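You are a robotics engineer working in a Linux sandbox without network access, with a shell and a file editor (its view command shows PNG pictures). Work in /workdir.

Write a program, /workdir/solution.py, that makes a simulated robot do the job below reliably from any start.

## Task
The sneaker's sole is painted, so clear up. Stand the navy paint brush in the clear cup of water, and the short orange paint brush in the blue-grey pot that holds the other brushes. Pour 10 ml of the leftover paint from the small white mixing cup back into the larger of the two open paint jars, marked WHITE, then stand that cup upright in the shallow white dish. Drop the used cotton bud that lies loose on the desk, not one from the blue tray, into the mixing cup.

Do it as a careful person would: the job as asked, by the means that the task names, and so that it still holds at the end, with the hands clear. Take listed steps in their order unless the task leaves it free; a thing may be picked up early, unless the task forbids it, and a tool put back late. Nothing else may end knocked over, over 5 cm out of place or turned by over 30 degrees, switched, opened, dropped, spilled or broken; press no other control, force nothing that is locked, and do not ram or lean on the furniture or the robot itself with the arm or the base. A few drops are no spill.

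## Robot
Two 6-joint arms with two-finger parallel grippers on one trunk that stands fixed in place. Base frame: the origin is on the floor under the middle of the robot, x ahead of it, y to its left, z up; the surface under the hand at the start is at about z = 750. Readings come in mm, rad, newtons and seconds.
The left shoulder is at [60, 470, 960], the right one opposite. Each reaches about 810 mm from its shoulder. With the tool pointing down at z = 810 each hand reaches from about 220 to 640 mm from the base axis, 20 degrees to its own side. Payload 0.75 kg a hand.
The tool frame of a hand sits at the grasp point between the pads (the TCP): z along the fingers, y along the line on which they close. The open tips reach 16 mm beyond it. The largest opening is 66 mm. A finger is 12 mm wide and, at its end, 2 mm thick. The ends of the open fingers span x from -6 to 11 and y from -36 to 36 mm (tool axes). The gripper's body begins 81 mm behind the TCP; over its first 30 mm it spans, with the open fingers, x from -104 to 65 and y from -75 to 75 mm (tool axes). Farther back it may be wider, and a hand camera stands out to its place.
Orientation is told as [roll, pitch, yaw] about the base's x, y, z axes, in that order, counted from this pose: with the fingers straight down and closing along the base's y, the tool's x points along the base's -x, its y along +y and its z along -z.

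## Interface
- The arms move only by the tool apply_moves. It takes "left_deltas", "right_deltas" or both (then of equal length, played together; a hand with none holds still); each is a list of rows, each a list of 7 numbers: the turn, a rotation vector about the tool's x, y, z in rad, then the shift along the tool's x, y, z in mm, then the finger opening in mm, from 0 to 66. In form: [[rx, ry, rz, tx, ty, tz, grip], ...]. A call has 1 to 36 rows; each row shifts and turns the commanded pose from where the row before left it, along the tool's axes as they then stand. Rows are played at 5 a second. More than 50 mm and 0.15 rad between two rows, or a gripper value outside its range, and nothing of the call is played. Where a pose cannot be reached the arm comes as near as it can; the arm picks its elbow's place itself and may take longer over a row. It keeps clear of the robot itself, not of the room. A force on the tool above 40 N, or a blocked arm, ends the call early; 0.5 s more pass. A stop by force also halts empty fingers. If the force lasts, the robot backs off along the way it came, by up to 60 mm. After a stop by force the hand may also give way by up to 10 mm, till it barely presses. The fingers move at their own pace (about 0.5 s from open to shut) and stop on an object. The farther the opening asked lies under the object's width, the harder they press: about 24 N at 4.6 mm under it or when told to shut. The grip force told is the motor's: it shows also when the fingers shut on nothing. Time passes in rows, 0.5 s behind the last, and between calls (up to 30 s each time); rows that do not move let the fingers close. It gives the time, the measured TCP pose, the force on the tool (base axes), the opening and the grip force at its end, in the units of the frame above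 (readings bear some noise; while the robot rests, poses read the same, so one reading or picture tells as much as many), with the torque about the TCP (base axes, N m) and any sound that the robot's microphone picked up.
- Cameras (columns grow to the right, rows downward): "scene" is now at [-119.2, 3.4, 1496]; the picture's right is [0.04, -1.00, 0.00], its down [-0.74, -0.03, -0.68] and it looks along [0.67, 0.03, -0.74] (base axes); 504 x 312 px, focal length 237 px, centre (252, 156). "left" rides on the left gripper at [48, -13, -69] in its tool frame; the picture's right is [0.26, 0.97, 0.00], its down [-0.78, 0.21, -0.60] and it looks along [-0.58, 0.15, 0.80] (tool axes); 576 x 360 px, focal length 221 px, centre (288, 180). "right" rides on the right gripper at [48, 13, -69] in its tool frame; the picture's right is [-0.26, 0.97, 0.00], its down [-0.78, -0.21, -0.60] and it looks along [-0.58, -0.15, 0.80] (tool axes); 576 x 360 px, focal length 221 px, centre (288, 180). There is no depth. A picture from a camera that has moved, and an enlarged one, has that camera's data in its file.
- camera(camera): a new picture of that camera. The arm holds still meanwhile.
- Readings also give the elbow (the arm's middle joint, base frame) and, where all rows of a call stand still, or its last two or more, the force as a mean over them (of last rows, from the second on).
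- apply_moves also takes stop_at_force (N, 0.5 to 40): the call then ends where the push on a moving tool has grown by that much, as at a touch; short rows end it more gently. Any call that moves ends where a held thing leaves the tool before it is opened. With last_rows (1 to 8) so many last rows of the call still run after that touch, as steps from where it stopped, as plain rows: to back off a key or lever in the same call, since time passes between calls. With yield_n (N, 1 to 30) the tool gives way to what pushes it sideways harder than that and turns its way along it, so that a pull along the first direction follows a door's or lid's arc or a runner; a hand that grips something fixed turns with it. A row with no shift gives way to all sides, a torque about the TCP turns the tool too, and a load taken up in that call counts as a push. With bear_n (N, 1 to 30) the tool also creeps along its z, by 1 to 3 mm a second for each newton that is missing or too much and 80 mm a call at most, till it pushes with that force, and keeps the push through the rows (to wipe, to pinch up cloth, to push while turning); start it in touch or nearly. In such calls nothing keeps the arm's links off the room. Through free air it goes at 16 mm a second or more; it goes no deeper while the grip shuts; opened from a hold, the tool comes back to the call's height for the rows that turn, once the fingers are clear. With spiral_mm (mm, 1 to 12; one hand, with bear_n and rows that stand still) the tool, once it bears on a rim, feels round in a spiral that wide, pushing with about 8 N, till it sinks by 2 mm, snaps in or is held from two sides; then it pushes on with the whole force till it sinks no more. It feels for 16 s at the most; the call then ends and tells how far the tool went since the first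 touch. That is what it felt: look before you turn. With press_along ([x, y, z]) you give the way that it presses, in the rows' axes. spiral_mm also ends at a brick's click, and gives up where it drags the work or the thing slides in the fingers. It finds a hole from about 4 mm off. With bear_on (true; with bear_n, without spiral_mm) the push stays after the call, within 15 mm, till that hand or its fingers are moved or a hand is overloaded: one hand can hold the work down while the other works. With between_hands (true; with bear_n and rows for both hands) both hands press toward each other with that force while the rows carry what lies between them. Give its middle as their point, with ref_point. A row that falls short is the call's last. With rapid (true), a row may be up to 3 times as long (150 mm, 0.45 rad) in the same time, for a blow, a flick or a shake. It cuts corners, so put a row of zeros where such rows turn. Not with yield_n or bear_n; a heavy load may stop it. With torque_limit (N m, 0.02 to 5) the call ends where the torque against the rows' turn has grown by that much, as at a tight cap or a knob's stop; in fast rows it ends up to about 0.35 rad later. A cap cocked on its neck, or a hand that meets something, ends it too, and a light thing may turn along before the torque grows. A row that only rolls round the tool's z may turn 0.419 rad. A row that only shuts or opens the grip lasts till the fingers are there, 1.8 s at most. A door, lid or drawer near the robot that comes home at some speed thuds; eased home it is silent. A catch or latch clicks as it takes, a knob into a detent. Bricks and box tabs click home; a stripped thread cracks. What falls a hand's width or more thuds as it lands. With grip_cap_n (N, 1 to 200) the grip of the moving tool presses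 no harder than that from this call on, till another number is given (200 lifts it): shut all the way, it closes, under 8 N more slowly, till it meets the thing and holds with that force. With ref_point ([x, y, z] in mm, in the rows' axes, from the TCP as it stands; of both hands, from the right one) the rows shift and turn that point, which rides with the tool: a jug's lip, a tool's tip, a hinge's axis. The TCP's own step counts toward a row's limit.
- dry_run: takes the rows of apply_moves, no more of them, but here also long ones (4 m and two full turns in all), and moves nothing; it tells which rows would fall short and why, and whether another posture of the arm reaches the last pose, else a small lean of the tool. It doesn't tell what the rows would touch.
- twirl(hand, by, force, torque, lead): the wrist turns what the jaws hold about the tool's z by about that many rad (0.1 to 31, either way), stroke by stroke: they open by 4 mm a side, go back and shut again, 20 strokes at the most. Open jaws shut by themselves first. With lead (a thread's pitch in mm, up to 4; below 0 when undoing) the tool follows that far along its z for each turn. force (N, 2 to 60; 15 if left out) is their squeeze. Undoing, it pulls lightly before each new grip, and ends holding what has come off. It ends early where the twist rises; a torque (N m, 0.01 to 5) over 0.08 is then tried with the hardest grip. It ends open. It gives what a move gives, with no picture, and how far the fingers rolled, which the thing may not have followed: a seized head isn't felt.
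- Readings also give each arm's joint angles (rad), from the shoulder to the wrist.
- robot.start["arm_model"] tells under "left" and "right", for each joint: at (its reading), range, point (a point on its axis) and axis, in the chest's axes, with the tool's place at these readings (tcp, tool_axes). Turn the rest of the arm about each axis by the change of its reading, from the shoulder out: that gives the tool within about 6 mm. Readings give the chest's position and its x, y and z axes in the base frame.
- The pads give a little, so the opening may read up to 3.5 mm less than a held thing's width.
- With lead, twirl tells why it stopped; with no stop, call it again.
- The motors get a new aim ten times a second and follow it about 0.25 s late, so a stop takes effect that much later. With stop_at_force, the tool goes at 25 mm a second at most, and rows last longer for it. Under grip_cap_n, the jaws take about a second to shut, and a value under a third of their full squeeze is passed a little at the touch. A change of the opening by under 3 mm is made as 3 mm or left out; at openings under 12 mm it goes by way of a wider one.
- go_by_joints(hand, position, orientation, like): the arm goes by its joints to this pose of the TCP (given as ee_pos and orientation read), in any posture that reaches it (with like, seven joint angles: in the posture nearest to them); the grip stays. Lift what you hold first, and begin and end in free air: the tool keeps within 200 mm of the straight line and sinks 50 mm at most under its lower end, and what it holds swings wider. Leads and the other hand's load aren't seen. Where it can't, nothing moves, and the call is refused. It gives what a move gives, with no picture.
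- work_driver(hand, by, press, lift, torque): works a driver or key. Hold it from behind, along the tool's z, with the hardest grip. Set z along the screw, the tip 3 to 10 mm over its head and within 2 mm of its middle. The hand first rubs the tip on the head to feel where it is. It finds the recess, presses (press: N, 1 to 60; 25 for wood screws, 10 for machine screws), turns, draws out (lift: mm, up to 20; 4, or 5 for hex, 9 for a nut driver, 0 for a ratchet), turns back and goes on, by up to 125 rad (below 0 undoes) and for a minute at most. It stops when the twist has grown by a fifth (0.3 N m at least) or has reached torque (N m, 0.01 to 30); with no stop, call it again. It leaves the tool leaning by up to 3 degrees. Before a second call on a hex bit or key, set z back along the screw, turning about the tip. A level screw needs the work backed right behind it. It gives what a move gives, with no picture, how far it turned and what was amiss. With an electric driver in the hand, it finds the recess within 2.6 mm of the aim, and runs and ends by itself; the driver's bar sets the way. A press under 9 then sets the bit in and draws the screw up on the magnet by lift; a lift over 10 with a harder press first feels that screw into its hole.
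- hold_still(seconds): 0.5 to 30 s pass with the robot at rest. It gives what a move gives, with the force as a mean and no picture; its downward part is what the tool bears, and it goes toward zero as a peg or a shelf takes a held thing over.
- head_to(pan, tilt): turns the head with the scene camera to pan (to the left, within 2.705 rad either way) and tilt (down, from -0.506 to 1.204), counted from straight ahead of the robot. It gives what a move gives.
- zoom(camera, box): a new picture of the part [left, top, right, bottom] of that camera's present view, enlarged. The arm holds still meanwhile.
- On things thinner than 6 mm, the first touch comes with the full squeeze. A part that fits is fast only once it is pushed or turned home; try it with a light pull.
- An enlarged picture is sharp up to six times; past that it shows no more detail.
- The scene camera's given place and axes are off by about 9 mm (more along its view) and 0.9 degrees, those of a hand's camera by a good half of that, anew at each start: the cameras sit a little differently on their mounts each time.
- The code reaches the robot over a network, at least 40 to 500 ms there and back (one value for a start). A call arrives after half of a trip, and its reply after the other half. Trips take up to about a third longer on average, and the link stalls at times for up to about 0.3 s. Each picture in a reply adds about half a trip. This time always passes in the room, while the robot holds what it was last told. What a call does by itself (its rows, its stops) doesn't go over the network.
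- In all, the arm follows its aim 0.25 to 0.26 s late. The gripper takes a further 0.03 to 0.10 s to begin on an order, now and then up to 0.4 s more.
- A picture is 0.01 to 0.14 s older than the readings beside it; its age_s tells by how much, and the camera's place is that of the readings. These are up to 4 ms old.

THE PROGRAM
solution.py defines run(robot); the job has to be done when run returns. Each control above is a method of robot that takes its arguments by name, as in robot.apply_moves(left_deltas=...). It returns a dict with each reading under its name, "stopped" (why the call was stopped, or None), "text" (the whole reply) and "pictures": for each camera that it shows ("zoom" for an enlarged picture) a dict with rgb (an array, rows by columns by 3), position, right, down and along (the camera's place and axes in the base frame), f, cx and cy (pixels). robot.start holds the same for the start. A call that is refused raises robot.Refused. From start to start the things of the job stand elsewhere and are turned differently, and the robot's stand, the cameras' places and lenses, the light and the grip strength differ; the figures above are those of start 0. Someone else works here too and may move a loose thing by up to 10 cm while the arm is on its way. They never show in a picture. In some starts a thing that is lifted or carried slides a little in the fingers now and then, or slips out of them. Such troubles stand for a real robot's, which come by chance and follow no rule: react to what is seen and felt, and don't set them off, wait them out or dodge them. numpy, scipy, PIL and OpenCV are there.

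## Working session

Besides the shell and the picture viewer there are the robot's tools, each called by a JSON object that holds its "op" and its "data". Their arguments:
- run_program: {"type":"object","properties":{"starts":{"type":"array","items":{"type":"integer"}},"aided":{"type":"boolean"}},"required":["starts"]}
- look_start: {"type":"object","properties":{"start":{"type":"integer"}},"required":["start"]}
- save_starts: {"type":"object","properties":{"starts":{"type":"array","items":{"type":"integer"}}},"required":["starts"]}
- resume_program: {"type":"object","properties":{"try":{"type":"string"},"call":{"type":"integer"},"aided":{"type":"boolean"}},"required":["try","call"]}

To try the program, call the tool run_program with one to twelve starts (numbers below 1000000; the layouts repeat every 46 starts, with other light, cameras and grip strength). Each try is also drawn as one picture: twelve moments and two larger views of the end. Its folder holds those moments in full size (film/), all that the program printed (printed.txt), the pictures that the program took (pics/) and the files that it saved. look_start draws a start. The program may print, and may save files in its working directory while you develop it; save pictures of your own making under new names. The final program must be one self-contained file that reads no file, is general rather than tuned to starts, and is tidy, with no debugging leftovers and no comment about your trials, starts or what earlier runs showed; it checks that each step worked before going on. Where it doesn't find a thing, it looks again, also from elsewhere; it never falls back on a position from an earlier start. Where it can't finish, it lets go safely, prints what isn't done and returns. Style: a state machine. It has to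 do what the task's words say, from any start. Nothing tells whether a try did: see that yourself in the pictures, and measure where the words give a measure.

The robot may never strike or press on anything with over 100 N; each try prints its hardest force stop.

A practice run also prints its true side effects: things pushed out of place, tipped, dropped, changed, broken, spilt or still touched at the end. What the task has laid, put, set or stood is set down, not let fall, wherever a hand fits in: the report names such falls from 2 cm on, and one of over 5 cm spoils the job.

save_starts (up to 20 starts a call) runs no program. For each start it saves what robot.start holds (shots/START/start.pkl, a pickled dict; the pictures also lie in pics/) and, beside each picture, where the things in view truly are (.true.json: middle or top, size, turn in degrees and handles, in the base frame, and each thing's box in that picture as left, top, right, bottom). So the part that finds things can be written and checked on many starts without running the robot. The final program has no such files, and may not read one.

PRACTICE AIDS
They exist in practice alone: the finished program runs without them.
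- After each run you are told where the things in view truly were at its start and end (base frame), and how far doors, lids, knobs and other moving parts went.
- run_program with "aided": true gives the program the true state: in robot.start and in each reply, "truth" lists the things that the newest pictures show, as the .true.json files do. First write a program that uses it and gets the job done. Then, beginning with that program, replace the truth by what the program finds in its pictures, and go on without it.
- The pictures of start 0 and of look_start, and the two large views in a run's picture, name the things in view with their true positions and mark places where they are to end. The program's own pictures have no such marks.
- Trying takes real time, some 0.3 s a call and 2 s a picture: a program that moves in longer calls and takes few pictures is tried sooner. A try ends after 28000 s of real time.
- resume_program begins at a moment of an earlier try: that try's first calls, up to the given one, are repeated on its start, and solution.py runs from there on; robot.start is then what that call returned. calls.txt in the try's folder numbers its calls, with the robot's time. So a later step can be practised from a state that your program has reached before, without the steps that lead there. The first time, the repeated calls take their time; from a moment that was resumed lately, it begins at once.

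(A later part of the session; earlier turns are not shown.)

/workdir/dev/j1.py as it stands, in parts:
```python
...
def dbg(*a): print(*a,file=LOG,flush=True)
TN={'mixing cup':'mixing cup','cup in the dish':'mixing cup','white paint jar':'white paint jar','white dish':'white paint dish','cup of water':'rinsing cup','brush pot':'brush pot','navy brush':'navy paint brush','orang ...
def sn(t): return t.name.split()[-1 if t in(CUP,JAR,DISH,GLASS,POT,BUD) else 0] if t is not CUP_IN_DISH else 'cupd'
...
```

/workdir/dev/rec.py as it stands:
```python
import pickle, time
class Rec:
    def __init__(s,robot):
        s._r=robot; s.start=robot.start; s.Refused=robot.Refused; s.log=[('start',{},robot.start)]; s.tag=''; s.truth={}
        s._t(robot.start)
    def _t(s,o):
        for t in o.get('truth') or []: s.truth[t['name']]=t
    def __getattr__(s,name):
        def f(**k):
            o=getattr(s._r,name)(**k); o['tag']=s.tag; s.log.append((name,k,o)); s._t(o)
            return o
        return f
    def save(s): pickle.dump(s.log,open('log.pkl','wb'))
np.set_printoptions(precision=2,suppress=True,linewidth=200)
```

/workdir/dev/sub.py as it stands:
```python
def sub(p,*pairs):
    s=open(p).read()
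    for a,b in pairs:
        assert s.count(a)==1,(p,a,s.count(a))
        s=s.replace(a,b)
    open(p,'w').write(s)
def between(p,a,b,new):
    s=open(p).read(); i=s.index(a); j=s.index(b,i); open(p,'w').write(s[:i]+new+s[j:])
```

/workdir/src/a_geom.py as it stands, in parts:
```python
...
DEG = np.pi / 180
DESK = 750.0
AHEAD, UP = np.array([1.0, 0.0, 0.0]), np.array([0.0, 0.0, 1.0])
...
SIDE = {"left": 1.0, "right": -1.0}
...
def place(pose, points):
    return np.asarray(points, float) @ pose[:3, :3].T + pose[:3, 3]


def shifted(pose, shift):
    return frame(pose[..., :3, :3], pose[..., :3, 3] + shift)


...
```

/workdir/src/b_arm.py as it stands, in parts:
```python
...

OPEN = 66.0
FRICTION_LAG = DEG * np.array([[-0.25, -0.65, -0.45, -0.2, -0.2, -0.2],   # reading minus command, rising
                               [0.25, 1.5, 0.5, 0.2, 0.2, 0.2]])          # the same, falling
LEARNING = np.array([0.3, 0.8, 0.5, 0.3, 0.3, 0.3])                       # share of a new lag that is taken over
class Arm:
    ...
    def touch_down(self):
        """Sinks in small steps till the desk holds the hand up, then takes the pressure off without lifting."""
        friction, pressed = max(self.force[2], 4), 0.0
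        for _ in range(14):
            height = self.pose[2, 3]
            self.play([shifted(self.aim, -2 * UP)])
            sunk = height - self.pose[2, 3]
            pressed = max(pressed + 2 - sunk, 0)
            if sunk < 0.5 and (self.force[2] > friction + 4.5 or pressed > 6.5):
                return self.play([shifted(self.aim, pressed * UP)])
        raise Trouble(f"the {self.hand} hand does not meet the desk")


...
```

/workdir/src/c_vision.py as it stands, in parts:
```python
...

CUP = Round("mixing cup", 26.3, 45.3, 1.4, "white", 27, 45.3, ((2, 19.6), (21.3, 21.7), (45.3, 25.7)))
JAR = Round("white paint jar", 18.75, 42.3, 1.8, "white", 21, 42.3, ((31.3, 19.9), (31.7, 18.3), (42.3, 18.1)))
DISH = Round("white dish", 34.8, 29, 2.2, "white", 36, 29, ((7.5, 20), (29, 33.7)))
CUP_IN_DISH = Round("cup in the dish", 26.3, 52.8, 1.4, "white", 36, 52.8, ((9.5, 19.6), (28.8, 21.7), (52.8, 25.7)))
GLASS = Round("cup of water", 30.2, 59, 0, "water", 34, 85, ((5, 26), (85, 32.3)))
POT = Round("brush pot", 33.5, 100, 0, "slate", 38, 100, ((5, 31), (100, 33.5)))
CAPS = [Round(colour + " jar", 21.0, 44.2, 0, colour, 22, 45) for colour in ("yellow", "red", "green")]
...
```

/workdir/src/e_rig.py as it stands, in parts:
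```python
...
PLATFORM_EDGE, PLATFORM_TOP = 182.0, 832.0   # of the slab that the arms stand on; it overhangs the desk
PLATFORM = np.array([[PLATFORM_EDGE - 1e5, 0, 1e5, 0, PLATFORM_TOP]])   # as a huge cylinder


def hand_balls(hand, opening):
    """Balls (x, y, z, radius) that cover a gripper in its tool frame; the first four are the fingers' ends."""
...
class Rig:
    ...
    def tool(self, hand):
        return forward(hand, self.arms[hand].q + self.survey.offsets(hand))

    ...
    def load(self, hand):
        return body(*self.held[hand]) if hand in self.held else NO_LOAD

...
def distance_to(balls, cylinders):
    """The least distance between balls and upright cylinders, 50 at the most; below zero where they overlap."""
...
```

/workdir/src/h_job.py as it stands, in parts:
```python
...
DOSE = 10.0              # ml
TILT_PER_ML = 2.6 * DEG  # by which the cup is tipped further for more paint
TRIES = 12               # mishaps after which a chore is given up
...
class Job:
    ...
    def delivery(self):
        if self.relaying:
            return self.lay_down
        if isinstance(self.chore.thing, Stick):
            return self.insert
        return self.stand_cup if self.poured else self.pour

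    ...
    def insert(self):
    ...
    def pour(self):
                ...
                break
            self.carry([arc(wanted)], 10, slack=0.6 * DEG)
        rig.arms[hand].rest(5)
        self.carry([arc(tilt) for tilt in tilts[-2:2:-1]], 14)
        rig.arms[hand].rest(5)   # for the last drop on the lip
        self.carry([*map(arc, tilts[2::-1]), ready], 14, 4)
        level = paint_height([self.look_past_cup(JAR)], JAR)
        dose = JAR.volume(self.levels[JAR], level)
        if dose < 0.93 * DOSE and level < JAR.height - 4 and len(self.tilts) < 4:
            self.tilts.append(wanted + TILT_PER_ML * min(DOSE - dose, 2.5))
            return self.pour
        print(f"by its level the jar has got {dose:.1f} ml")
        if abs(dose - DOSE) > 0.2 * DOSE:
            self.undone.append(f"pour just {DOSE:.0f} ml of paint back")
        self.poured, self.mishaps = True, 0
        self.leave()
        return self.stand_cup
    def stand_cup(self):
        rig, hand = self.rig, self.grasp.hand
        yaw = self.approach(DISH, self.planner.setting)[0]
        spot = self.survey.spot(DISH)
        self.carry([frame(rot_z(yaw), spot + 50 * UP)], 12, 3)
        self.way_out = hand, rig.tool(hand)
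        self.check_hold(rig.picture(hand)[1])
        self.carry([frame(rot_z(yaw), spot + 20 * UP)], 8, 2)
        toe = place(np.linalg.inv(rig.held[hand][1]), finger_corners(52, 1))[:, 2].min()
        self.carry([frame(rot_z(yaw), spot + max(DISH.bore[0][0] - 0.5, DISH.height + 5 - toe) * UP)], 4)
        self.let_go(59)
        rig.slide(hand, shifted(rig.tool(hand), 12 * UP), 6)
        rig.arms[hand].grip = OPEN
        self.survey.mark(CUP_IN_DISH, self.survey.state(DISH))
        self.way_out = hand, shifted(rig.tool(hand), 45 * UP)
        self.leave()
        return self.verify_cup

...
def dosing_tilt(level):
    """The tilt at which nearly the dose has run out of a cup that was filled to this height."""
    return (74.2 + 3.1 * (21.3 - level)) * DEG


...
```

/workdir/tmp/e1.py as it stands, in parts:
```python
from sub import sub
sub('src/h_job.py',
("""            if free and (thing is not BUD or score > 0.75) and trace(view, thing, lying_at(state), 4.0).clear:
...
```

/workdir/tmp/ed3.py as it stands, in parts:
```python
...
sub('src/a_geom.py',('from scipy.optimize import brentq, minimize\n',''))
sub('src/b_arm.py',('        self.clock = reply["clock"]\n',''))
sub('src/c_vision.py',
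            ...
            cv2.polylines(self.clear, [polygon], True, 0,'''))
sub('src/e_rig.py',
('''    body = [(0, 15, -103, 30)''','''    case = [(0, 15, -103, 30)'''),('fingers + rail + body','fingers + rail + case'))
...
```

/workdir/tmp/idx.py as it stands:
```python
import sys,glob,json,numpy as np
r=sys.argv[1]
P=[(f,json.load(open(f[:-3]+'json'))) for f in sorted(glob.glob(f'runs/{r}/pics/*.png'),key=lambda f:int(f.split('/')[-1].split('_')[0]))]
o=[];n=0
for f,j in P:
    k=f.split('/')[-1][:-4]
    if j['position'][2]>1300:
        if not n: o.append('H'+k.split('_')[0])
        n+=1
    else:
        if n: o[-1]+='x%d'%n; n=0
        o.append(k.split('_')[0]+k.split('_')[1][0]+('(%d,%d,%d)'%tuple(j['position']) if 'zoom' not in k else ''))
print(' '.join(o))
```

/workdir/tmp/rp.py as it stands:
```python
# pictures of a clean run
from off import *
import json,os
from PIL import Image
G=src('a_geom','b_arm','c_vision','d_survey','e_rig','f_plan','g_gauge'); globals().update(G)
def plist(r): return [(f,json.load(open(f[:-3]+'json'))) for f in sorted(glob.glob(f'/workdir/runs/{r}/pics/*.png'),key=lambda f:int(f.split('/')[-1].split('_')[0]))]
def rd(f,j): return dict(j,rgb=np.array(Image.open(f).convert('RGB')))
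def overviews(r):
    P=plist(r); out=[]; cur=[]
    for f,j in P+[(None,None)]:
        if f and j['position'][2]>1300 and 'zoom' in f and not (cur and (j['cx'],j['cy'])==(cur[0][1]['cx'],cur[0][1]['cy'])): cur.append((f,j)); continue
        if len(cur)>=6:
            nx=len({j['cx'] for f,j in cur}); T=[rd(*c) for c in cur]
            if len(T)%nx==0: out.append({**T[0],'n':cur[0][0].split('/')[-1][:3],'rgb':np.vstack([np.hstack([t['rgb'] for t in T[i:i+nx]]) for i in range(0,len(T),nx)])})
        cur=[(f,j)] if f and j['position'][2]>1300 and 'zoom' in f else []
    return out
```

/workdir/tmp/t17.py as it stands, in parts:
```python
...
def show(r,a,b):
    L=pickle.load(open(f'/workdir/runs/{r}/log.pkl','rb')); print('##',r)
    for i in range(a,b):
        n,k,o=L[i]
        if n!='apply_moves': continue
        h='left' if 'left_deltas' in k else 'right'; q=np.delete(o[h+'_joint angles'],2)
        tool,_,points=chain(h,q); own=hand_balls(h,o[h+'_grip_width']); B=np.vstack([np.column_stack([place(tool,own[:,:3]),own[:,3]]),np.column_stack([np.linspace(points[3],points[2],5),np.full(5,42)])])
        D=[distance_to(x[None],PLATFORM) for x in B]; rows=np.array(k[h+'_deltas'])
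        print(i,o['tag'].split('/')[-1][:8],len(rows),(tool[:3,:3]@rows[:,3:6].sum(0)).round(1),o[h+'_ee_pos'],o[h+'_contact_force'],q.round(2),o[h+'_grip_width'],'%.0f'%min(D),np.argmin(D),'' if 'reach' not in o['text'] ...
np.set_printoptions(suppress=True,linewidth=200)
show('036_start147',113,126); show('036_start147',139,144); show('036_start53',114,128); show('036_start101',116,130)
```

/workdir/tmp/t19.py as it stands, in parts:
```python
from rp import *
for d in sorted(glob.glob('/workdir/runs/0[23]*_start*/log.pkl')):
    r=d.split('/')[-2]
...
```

```bash
cd /workdir && ./mk && (time ./py tmp/pl.py "range(30)") > tmp/pl_before.txt 2>&1; ./py - <<'E'
import sys; sys.path.insert(0,'dev')
from sub import sub
sub('src/e_rig.py',
('''PLATFORM = np.array([[PLATFORM_EDGE - 1e5, 0, 1e5, 0, PLATFORM_TOP]])   # as a huge cylinder
''','''PLATFORM = np.array([[PLATFORM_EDGE - 1e5, 0, 1e5, 0, PLATFORM_TOP],   # as a huge cylinder, and the arms' feet on it
                     *([x, y, 100, 0, z] for x, y, z in map(shoulder, SIDE))])
'''))
sub('src/b_arm.py',
('''            if sunk < 0.5 and (self.force[2] > friction + 4.5 or pressed > 6.5):
''','''            if pressed > 6.5 and self.force[2] < friction + 2 and self.q[2] > FOLDED:
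                self.aim = shifted(self.aim, pressed * UP)   # the robot has kept its command clear of its own body
                break
            if sunk < 0.5 and (self.force[2] > friction + 4.5 or pressed > 6.5):
'''),
('''OPEN = 66.0
''','''OPEN = 66.0
FOLDED = 2.2   # an elbow angle from which on the arm is so stiff that any touch shows as a force
'''))
sub('src/h_job.py',
('TILT_PER_ML = 2.6 * DEG','TILT_PER_ML = 2.2 * DEG'),
('len(self.tilts) < 4','len(self.tilts) < 5'),
('(74.2 + 3.1 * (21.3 - level))','(74.0 + 2.4 * (21.3 - level))'))
E
./mk && ./py tmp/pl.py "range(30)" > tmp/pl_after.txt 2>&1; diff tmp/pl_before.txt tmp/pl_after.txt | cut -c1-220; head -3 tmp/pl_after.txt | cut -c1-220
```

```text
4c4
<  3 | r 3.7 t0 b0 s0 az165 | r 5.2 t-20 b0 s0 | l 0.2 | l 4.1 t40 b0 s10  5s
---
>  3 | r 3.7 t0 b0 s0 az165 | r 5.2 t-20 b0 s0 | l 0.2 | l 4.1 t40 b0 s10  4s
9,11c9,11
<  8 | r 2.4 t-30 b0 s15 az-45 | RELAY(inf) r 3.8 t-30 b0 s15 lay 1.4 | r 3.9 t45 b0 s15 | l 0.1 | RELAY(18.1) r 1.9 t30 b0 s10 lay 2.0 | l 3.3 t20 b0 s0  12s
<  9 | r 6.5 t-10 b0 s15 az-30 | r 4.1 t40 b0 s15 | l 4.6 | r 3.8 t30 b0 s0  9s
< 10 | r 2.5 t30 b0 s0 az-0 | r 6.1 t10 b0 s15 | l 0.1 | r 4.3 t30 b0 s0  5s
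---
>  8 | r 2.4 t-30 b0 s15 az-45 | RELAY(inf) r 3.8 t-30 b0 s15 lay 1.4 | r 3.9 t45 b0 s15 | l 0.1 | RELAY(18.1) r 1.9 t30 b0 s10 lay 2.0 | l 3.3 t20 b0 s0  9s
>  9 | r 6.5 t-10 b0 s15 az-30 | r 4.1 t40 b0 s15 | l 4.6 | r 3.8 t30 b0 s0  7s
> 10 | r 2.5 t30 b0 s0 az-0 | r 6.1 t10 b0 s15 | l 0.1 | r 4.3 t30 b0 s0  4s
14,15c14,15
< 13 | r 2.7 t40 b0 s0 az-135 | r 6.1 t40 b0 s15 | l 0.1 | r 6.5 t40 b0 s10  5s
< 14 | r 10.4 t20 b-10 s0 az180 | r 7.8 t45 b0 s15 | l 0.0 | l 7.4 t40 b0 s10  5s
---
> 13 | r 2.7 t40 b0 s0 az-135 | r 6.1 t40 b0 s15 | l 0.1 | r 6.5 t40 b0 s10  6s
> 14 | r 10.4 t20 b-10 s0 az180 | r 7.8 t45 b0 s15 | l 0.0 | l 7.4 t40 b0 s10  6s
17,18c17,18
< 16 | r 6.8 t-10 b0 s0 az-0 | r 4.1 t40 b0 s15 | l 0.1 | l 3.5 t40 b0 s10  9s
< 17 | r 2.7 t30 b0 s15 az-15 | r 3.9 t40 b0 s15 | l 1.9 | l 9.2 t10 b0 s60  6s
---
> 16 | r 6.8 t-10 b0 s0 az-0 | r 4.1 t40 b0 s15 | l 0.1 | l 3.5 t40 b0 s10  6s
> 17 | r 2.7 t30 b0 s15 az-15 | r 3.9 t40 b0 s15 | l 1.9 | l 9.2 t10 b0 s60  4s
20c20
< 19 | r 3.1 t30 b0 s15 az-150 | r 6.1 t10 b0 s15 | l 0.1 | l 10.2 t10 b-10 s10  7s
---
> 19 | r 3.1 t30 b0 s15 az-150 | r 6.1 t10 b0 s15 | l 0.1 | l 10.2 t10 b-10 s10  6s
22c22
< 21 | r 1.3 t30 b0 s0 az165 | r 4.8 t40 b0 s15 | l 2.0 | l 3.5 t40 b0 s0  5s
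---
> 21 | r 1.3 t30 b0 s0 az165 | r 4.8 t40 b0 s15 | l 2.0 | l 3.5 t40 b0 s0  4s
24,26c24,26
< 23 | r 10.0 t0 b0 s15 az-165 | r 8.8 t10 b0 s15 | l 1.4 | r 13.4 t45 b0 s10  4s
< 24 | r 2.2 t-10 b0 s15 az75 | r 4.6 t20 b0 s15 | l 1.1  3s
< 25 | l 1.2 t20 b0 s0 az-120 | r 4.7 t20 b0 s15 | l 0.0  3s
---
> 23 | r 10.0 t0 b0 s15 az-165 | r 8.8 t10 b0 s15 | l 1.4 | r 13.4 t45 b0 s10  5s
> 24 | r 2.2 t-10 b0 s15 az75 | r 4.6 t20 b0 s15 | l 1.1  4s
> 25 | l 1.2 t20 b0 s0 az-120 | r 4.7 t20 b0 s15 | l 0.0  2s
29,34c29,30
< 28 | r 4.9 t10 b0 s15 az-15 | r 4.1 t30 b0 s15 | l 0.1 | l 3.7 t40 b0 s10  6s
< 29 | r 1.7 t-20 b0 s0 az15 | r 7.6 t0 b0 s15 | l 0.0  3s
< 
< real	2m44.225s
< user	2m42.314s
< sys	0m0.570s
---
> 28 | r 4.9 t10 b0 s15 az-15 | r 4.1 t30 b0 s15 | l 0.1 | l 3.7 t40 b0 s10  5s
> 29 | r 1.7 t-20 b0 s0 az15 | r 7.6 t0 b0 s15 | l 0.0  4s
 0 | r 2.3 t40 b0 s0 az-30 | r 6.1 t10 b0 s15 | l 1.8 | l 8.2 t10 b0 s50  5s
 1 | r 1.9 t40 b0 s0 az-150 | r 3.8 t40 b0 s0 | l 0.1 | r 11.0 t-10 b0 s20  4s
 2 | r 4.4 t20 b0 s15 az165 | r 5.4 t10 b0 s15 | l 0.0 | l 3.4 t40 b0 s10  4s
```

```bash
cd /workdir && cat > tmp/t20.py <<'E'
from rp import *
R=[]
for d in sorted(glob.glob('/workdir/runs/0[23]*_start*/log.pkl')):
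    r=d.split('/')[-2]
    if r<'024': continue
    L=pickle.load(open(d,'rb')); T={}; D0=None; seq=[]
    for i,(n,k,o) in enumerate(L):
        for t in o.get('truth') or []: T[t['name']]=t
        if o.get('tag','').startswith('stand_cup') and 'mixing cup' in T and n=='apply_moves': seq.append((i,o['tag'][13:],T['mixing cup']['centre'],T['mixing cup'].get('tilt'),T['white paint dish']['centre']))
    if seq:
        c,dd=T['mixing cup'],T['white paint dish']; off=np.linalg.norm(np.subtract(c['centre'],dd['centre'])[:2])
        R.append((r,round(off,1),c.get('tilt'),round(np.linalg.norm(np.subtract(dd['centre'],seq[0][4])),1),seq))
print([x[:4] for x in sorted(R,key=lambda x:-x[1])[:10]],len(R))
for x in R:
    if x[0] in('036_start53','036_start147'):
        for s in x[4][-7:]: print(x[0],*s)
E
./py tmp/t20.py | sed 's/np.float64//g'
```

```text
[('036_start53', (4.2), 0, (6.3)), ('025_start53', (4.1), 0, (0.0)), ('036_start147', (4.1), 0, (2.0)), ('024_start51', (4.0), 0, (1.0)), ('025_start57', (4.0), 0, (1.0)), ('024_start50', (3.6), 0, (0.0)), ('025_start52', (3.2), 0, (0.0)), ('029_start68', (3.2), 0, (0.0)), ('025_start56', (3.0), 0, (0.0)), ('025_start54', (2.8), 0, (0.0))] 33
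036_start147 282  [323.0, 205.0, 816.0] 35 [241.0, 124.0, 764.0]
036_start147 286  [244.0, 125.0, 822.0] 1 [241.0, 124.0, 764.0]
036_start147 289  [241.0, 124.0, 792.0] 0 [241.0, 124.0, 764.0]
036_start147 290  [240.0, 123.0, 780.0] 0 [241.0, 124.0, 764.0]
036_start147 291 /set_grip [240.0, 123.0, 780.0] 0 [241.0, 124.0, 764.0]
036_start147 292  [240.0, 123.0, 780.0] 0 [241.0, 124.0, 764.0]
036_start147 293  [240.0, 123.0, 780.0] 0 [241.0, 124.0, 764.0]
036_start53 325  [342.0, 291.0, 792.0] 1 [341.0, 289.0, 764.0]
036_start53 326  [341.0, 292.0, 792.0] 0 [341.0, 289.0, 764.0]
036_start53 327  [341.0, 292.0, 792.0] 1 [341.0, 289.0, 764.0]
036_start53 328  [339.0, 291.0, 781.0] 1 [341.0, 289.0, 764.0]
036_start53 329 /set_grip [338.0, 290.0, 780.0] 0 [340.0, 289.0, 764.0]
036_start53 330  [337.0, 290.0, 780.0] 0 [339.0, 289.0, 764.0]
036_start53 331  [337.0, 290.0, 780.0] 0 [339.0, 289.0, 764.0]
```

```bash
cd /workdir && cat > tmp/t21.py <<'E'
from rp import *
np.set_printoptions(suppress=True,linewidth=200)
for d in sorted(glob.glob('/workdir/runs/0[23]*_start*/log.pkl')):
    r=d.split('/')[-2]
    if r<'022': continue
    L=pickle.load(open(d,'rb')); T={}; on=False
    for i,(n,k,o) in enumerate(L):
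        tag=o.get('tag',''); on|=tag.startswith('verify_cup')
        for t in o.get('truth') or []:
            p=T.get(t['name']); T[t['name']]=t
            if p and (on and t['name']=='mixing cup' or t['name'] in('rinsing cup','brush pot','white paint jar')) and 2<np.linalg.norm(np.subtract(p['centre'],t['centre']))<25: print(r,i,tag,t['name'],p['centre'],t['centre'])
E
./py tmp/t21.py; awk '/== verify_cup/{p=1} p' runs/036_start53/dbg.txt | cut -c1-150;  awk '/== verify_cup/{p=1} p' runs/036_start147/dbg.txt | cut -c1-150
```

```text
025_start57 286 insert:bud/set_grip mixing cup [388.0, 240.0, 780.0] [387.0, 244.0, 780.0]
029_start59 273 pick:bud/set_grip rinsing cup [479.0, -150.0, 793.0] [463.0, -167.0, 793.0]
029_start65 138 insert:navy rinsing cup [475.0, -1.0, 793.0] [477.0, 1.0, 793.0]
030_start63 266 pick:bud rinsing cup [497.0, 6.0, 793.0] [498.0, 4.0, 793.0]
030_start63 267 pick:bud rinsing cup [498.0, 4.0, 793.0] [499.0, 2.0, 793.0]
035_start63 272 pick:bud rinsing cup [497.0, 6.0, 793.0] [498.0, 3.0, 793.0]
036_start147 331 insert:bud/set_grip mixing cup [240.0, 123.0, 780.0] [240.0, 118.0, 780.0]
036_start53 370 insert:bud/set_grip mixing cup [337.0, 290.0, 780.0] [346.0, 280.0, 780.0]
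== verify_cup:cup t=495 call 332
   look l 1mm  +3 
== look_over:bud t=500 call 336
   pot [-3 -3] water [-1 -3] jar [ 0 -2] cupd [-1 -1]
   grasp left  tilt 20 bank 0 skew 0 -1
== pick:bud t=505 call 344
   look l 0mm *bud 0.99/1.0 +0 [-1.4  2.1]
   touch 0.8
   shut: width 3.9 force [3.8 0.1 9. ] toe z 0.7
   hold1 0.53 [ 0.  -0.7  0. ] [-1.8  0.   0.4] width 3.9  ('true', [-2.0, 3.0, 1.0])
== insert:bud t=535 call 364
   look l 0mm  +0 
   watch 0.95/1.0/1.4
   hold2 0.53 [ 0.2 -1.   1. ] [-3.3 -0.   1.9] width 3.9  ('true', [-2.0, 1.0, 4.0])
   watch 0.95/0.5/2.6
   MOVED 371 mixing cup [337.0, 290.0, 780.0] [346.0, 280.0, 780.0] t 546.7
   MOVED 371 cotton bud [329.0, 302.0, 809.0] [341.0, 288.0, 792.0] t 546.7
== verify_stick:bud t=551 call 373
   look l 3mm *cupd 0.85/1.0 +2 [-4.  -7.3]
   sticks 0.62[-10.  33.  69.] 0.45[-2. 34. 65.] 0.41[-16. -30.  66.]
== look_over t=555 call 377
   pot [-3 -2] water [-1 -2] jar [-1 -1] cupd [-1 -2]
== verify_cup:cup t=519 call 294
   look l 1mm  +3 
== look_over:bud t=525 call 298
   pot [-4 -2] water [-3 -2] jar [-2 -2] cupd [-2 -1]
   grasp right  tilt 30 bank 0 skew 10 -1
== pick:bud t=531 call 306
   look r 0mm *bud 0.96/1.0 +0 [-1.6  0.8]
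   touch -0.4
   shut: width 4.4 force [ -9.2 -12.9   6.3] toe z -0.5
   hold1 0.40 [ 0. -1.  0.] [-1.4  0.2  0.1] width 4.2  ('true', [-4.0, 4.0, 1.0])
== insert:bud t=563 call 325
   look r 0mm  +0 
   watch 0.92/1.0/0.9
   hold2 0.49 [ 0.2  0.8 -0.4] [-2.7 -0.5  5.2] width 4.2  ('true', [-1.0, -2.0, 3.0])
   watch 0.98/0.6/1.2
   MOVED 332 cotton bud [234.0, 138.0, 810.0] [236.0, 126.0, 792.0] t 576.1
== verify_stick:bud t=580 call 334
   look r 2mm *cupd 0.99/1.0 +0 [ 4.1 -5.6]
   sticks 0.57[-16. -29.  64.] 0.50[-4. 33. 64.] 0.45[  0. -34.  65.]
== look_over t=588 call 338
   pot [-4 -2] water [-3 -2] jar [-2 -2] cupd [ 2 -1]
```

```bash
cd /workdir && cat > tmp/t22.py <<'E'
from rp import *
np.set_printoptions(suppress=True,linewidth=200)
R=[]
for d in sorted(glob.glob('/workdir/runs/0[23]*_start*/log.pkl')):
    r=d.split('/')[-2]
    if r<'024': continue
    L=pickle.load(open(d,'rb'))
    for i,(n,k,o) in enumerate(L[:-1]):
        N=o.get('note') or {}
        if o.get('tag','').startswith('insert') and 'mosaic' in N and 'set_grip' in L[i+1][2].get('tag',''):
            (h,(name,H)),=N['held'].items(); ves={'cotton bud':CUP_IN_DISH,'navy brush':GLASS,'orange brush':POT}[name]; s=N['marks'][ves.name]; tool=N['tools'][h]
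            cyl=np.array([[*s[:2],27 if ves is CUP_IN_DISH else ves.girth,DESK,DESK+ves.height]]); out=[]
            for op in(32,16):
                own=hand_balls(h,op); B=np.column_stack([place(tool,own[:,:3]),own[:,3]]); D=[distance_to(b[None],cyl) for b in B]; out+=[round(min(D)),int(np.argmin(D))]
            R.append((out,r,name,tool[2,:3].round(2),L[i+1][2][h+'_contact_force'],(place(tool,[0,0,14])-np.r_[s[:2],DESK+ves.height]).round(),L[i+1][2][h+'_grip_width']))
for nm in('cotton bud','navy brush','orange brush'):
    X=[x for x in R if x[2]==nm]; print(nm,len(X),np.percentile([x[0][0] for x in X],[0,50,100]))
    for x in sorted(X,key=lambda x:x[0][0])[:4]+[x for x in X if nm=='cotton bud' and x[1] in('036_start53','036_start147','025_start57')]: print('  ',*x)
E
./py tmp/t22.py; ./py tmp/idx.py 036_start53 | tail -c 600
```

```text
cotton bud 33 [ 4. 14. 28.]
   [4, 1, 4, 1] 025_start54 cotton bud [ 0.77  0.01 -0.64] [-9.7, 5.6, 4.7] [-9.  6.  7.] 31.7
   [8, 1, 9, 1] 025_start57 cotton bud [ 0.87  0.09 -0.49] [2.7, 0.0, 3.1] [  4. -15.  13.] 31.7
   [9, 1, 10, 1] 030_start63 cotton bud [ 0.87  0.09 -0.49] [-8.0, -1.0, 6.3] [  3. -15.  13.] 31.6
   [9, 0, 10, 0] 035_start77 cotton bud [ 0.86 -0.09 -0.5 ] [-6.0, 6.6, 6.4] [-2. 13. 13.] 31.6
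   [8, 1, 9, 1] 025_start57 cotton bud [ 0.87  0.09 -0.49] [2.7, 0.0, 3.1] [  4. -15.  13.] 31.7
   [13, 0, 14, 0] 036_start147 cotton bud [ 0.65 -0.09 -0.76] [2.7, 7.5, 2.9] [ 0. 13. 17.] 32.3
   [12, 1, 12, 1] 036_start53 cotton bud [ 0.77  0.   -0.64] [-8.2, 7.3, 3.0] [-7. 12. 15.] 32.0
navy brush 33 [19. 40. 46.]
   [19, 20, 19, 20] 024_start48 navy brush [-0.97 -0.11 -0.23] [2.8, 1.6, 3.3] [-39.  23.  53.] 32.5
   [20, 20, 20, 20] 025_start53 navy brush [-0.97 -0.   -0.24] [0.8, 1.0, 3.8] [ 42. -12.  53.] 31.6
   [33, 20, 33, 20] 036_start147 navy brush [-0.94 -0.28 -0.19] [-18.5, -5.3, 5.2] [-42.  -4.  55.] 32.5
   [34, 20, 34, 20] 036_start53 navy brush [-0.91  0.1  -0.39] [1.5, 4.9, 4.7] [41. -9. 50.] 32.0
orange brush 33 [ 8. 12. 16.]
   [8, 1, 8, 1] 025_start57 orange brush [-0.9   0.07 -0.44] [2.9, 2.6, 4.4] [28.  1. 15.] 32.2
   [9, 1, 9, 1] 024_start49 orange brush [-0.81  0.07 -0.58] [1.6, 1.1, 3.2] [28. -0. 16.] 32.2
   [9, 0, 9, 0] 028_start58 orange brush [ 0.9  -0.07 -0.43] [-0.6, 1.5, 4.1] [26. -1. 13.] 32.3
   [9, 0, 9, 0] 035_start77 orange brush [ 0.9  -0.06 -0.43] [-2.0, 0.2, -0.5] [28. -2. 12.] 32.2
) 188r(268,-342,896) 195r(437,-53,971) H196x2 205r(389,-93,1027) 206z H209x6 220r(254,-106,887) 241r(255,-110,898) 245r(277,-140,891) H252x6 262r(282,-256,832) 279r(279,-255,846) 282r(414,-299,1069) H283x2 292r(393,-285,1066) 293z 296r(434,-272,1080) 297z H300x6 309l(269,-57,857) 320l(273,-54,864) 324l(294,252,859) 327l(291,230,903) 328z 331l(276,175,909) 332z 336l(258,105,915) 339l(256,101,917) 347l(292,230,906) 348z 353l(323,474,844) 357l(324,455,892) 358z 361l(320,374,857) 373l(291,306,932) 374z H377x6 388l(349,107,862) 403l(343,108,875) 406l(326,280,957) H407x2 416l(291,303,969) 417z H420
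```

```bash
cd /workdir && ./py - <<'E'
import pickle,numpy as np
from PIL import Image
ims=[]
for r,a,b,h in(('036_start53',364,374,'left'),('036_start147',325,335,'right'),('025_start57',280,290,'left')):
    L=pickle.load(open(f'runs/{r}/log.pkl','rb')); row=[]
    for i in range(a,b):
        n,k,o=L[i]; T={t['name']:t for t in o.get('truth') or []}
        print(i,n,o['tag'][-14:],o.get('clock'),o.get(h+'_ee_pos'),o.get(h+'_grip_width'),[(T[x]['centre'],T[x].get('tilt')) for x in('mixing cup','cotton bud') if x in T])
        if 'mosaic' in (o.get('note') or {}): row.append(np.array(Image.fromarray(o['note']['mosaic']['rgb']).resize((600,372))))
    ims.append(np.hstack(row[-2:]))
Image.fromarray(np.vstack(ims)).save('tmp/a.png')
E
```

```text
364 apply_moves insert:bud 540.6 [329.3, 308.2, 876.4] 3.9 [([337.0, 290.0, 780.0], 0), ([321.0, 316.0, 858.0], 69)]
365 hold_still d/look/picture 541.7 [329.2, 308.3, 876.3] 3.9 [([337.0, 290.0, 780.0], 0), ([321.0, 317.0, 857.0], 69)]
366 camera d/look/picture None None None [([337.0, 290.0, 780.0], 0), ([321.0, 317.0, 857.0], 69)]
367 zoom atch/head_view None None None [([337.0, 290.0, 780.0], 0), ([321.0, 317.0, 857.0], 69)]
368 apply_moves insert:bud 545.2 [337.9, 294.2, 827.5] 3.9 [([337.0, 290.0, 780.0], 0), ([329.0, 302.0, 809.0], 70)]
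369 zoom atch/head_view None None None [([337.0, 290.0, 780.0], 0), ([329.0, 302.0, 809.0], 70)]
370 apply_moves t:bud/set_grip 546.7 [337.9, 293.4, 827.0] 32.0 [([346.0, 280.0, 780.0], 0), ([341.0, 288.0, 792.0], 42)]
371 hold_still insert:bud 548.3 [338.1, 293.2, 826.9] 32.0 [([346.0, 280.0, 780.0], 0), ([341.0, 288.0, 792.0], 42)]
372 apply_moves insert:bud 550.6 [358.8, 260.4, 862.1] 32.0 [([346.0, 280.0, 780.0], 0), ([341.0, 288.0, 792.0], 42)]
373 apply_moves rify_stick:bud 553.8 [339.4, 289.4, 899.0] 65.9 [([346.0, 280.0, 780.0], 0), ([341.0, 288.0, 792.0], 42)]
325 apply_moves insert:bud 568.9 [237.4, 147.0, 872.8] 4.2 [([240.0, 123.0, 780.0], 0), ([237.0, 155.0, 858.0], 71)]
326 hold_still d/look/picture 570.1 [237.6, 146.5, 872.1] 4.2 [([240.0, 123.0, 780.0], 0), ([237.0, 154.0, 857.0], 71)]
327 camera d/look/picture None None None [([240.0, 123.0, 780.0], 0), ([237.0, 154.0, 857.0], 71)]
328 zoom atch/head_view None None None [([240.0, 123.0, 780.0], 0), ([237.0, 154.0, 857.0], 71)]
329 apply_moves insert:bud 574.2 [234.7, 130.6, 826.6] 4.2 [([240.0, 123.0, 780.0], 0), ([234.0, 139.0, 811.0], 71)]
330 zoom atch/head_view None None None [([240.0, 123.0, 780.0], 0), ([234.0, 138.0, 810.0], 71)]
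331 apply_moves t:bud/set_grip 576.1 [234.4, 129.2, 823.5] 32.3 [([240.0, 118.0, 780.0], 0), ([236.0, 126.0, 792.0], 60)]
332 hold_still insert:bud 577.8 [234.2, 128.8, 822.9] 32.3 [([240.0, 118.0, 780.0], 0), ([236.0, 126.0, 792.0], 60)]
333 apply_moves insert:bud 580.3 [248.7, 95.1, 864.0] 32.3 [([240.0, 118.0, 780.0], 0), ([236.0, 126.0, 792.0], 60)]
334 apply_moves rify_stick:bud 586.7 [229.5, 105.3, 894.9] 66.0 [([240.0, 118.0, 780.0], 0), ([236.0, 126.0, 792.0], 60)]
280 apply_moves insert:bud 448.3 [396.2, 220.8, 875.4] 3.6 [([388.0, 240.0, 780.0], 0), ([397.0, 213.0, 860.0], 101)]
281 hold_still d/look/picture 449.5 [395.8, 221.0, 874.2] 3.6 [([388.0, 240.0, 780.0], 0), ([396.0, 213.0, 860.0], 101)]
282 camera d/look/picture None None None [([388.0, 240.0, 780.0], 0), ([396.0, 213.0, 860.0], 101)]
283 zoom atch/head_view None None None [([388.0, 240.0, 780.0], 0), ([396.0, 213.0, 859.0], 101)]
284 apply_moves insert:bud 453.2 [389.9, 236.3, 822.7] 3.6 [([388.0, 240.0, 780.0], 0), ([390.0, 228.0, 808.0], 100)]
285 zoom atch/head_view None None None [([388.0, 240.0, 780.0], 0), ([390.0, 228.0, 808.0], 100)]
286 apply_moves t:bud/set_grip 454.9 [389.5, 236.5, 821.4] 31.7 [([387.0, 244.0, 780.0], 0), ([388.0, 235.0, 792.0], 117)]
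287 hold_still insert:bud 456.6 [389.2, 236.6, 821.2] 31.7 [([387.0, 244.0, 780.0], 0), ([388.0, 235.0, 792.0], 117)]
288 apply_moves insert:bud 459.1 [393.7, 286.9, 854.1] 31.7 [([387.0, 244.0, 780.0], 0), ([388.0, 235.0, 792.0], 117)]
289 apply_moves rify_stick:bud 464.8 [387.1, 239.7, 895.6] 65.5 [([387.0, 244.0, 780.0], 0), ([388.0, 235.0, 792.0], 117)]
```

View /workdir/tmp/a.png

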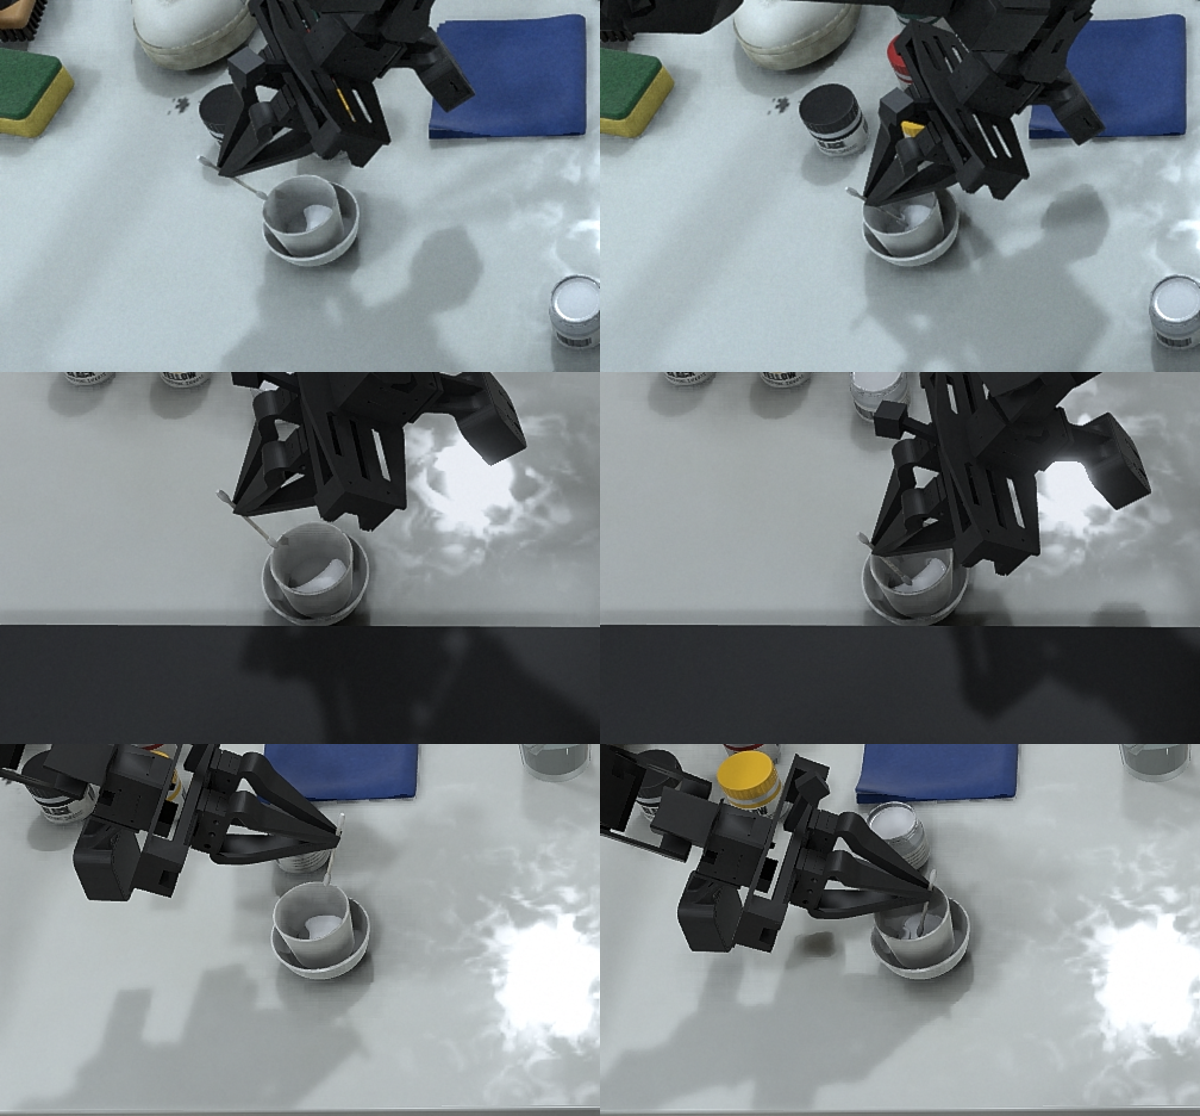

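```bash
cd /workdir && ./mk dev/rec.py dev/j1.py
```

```text
(no output)
```

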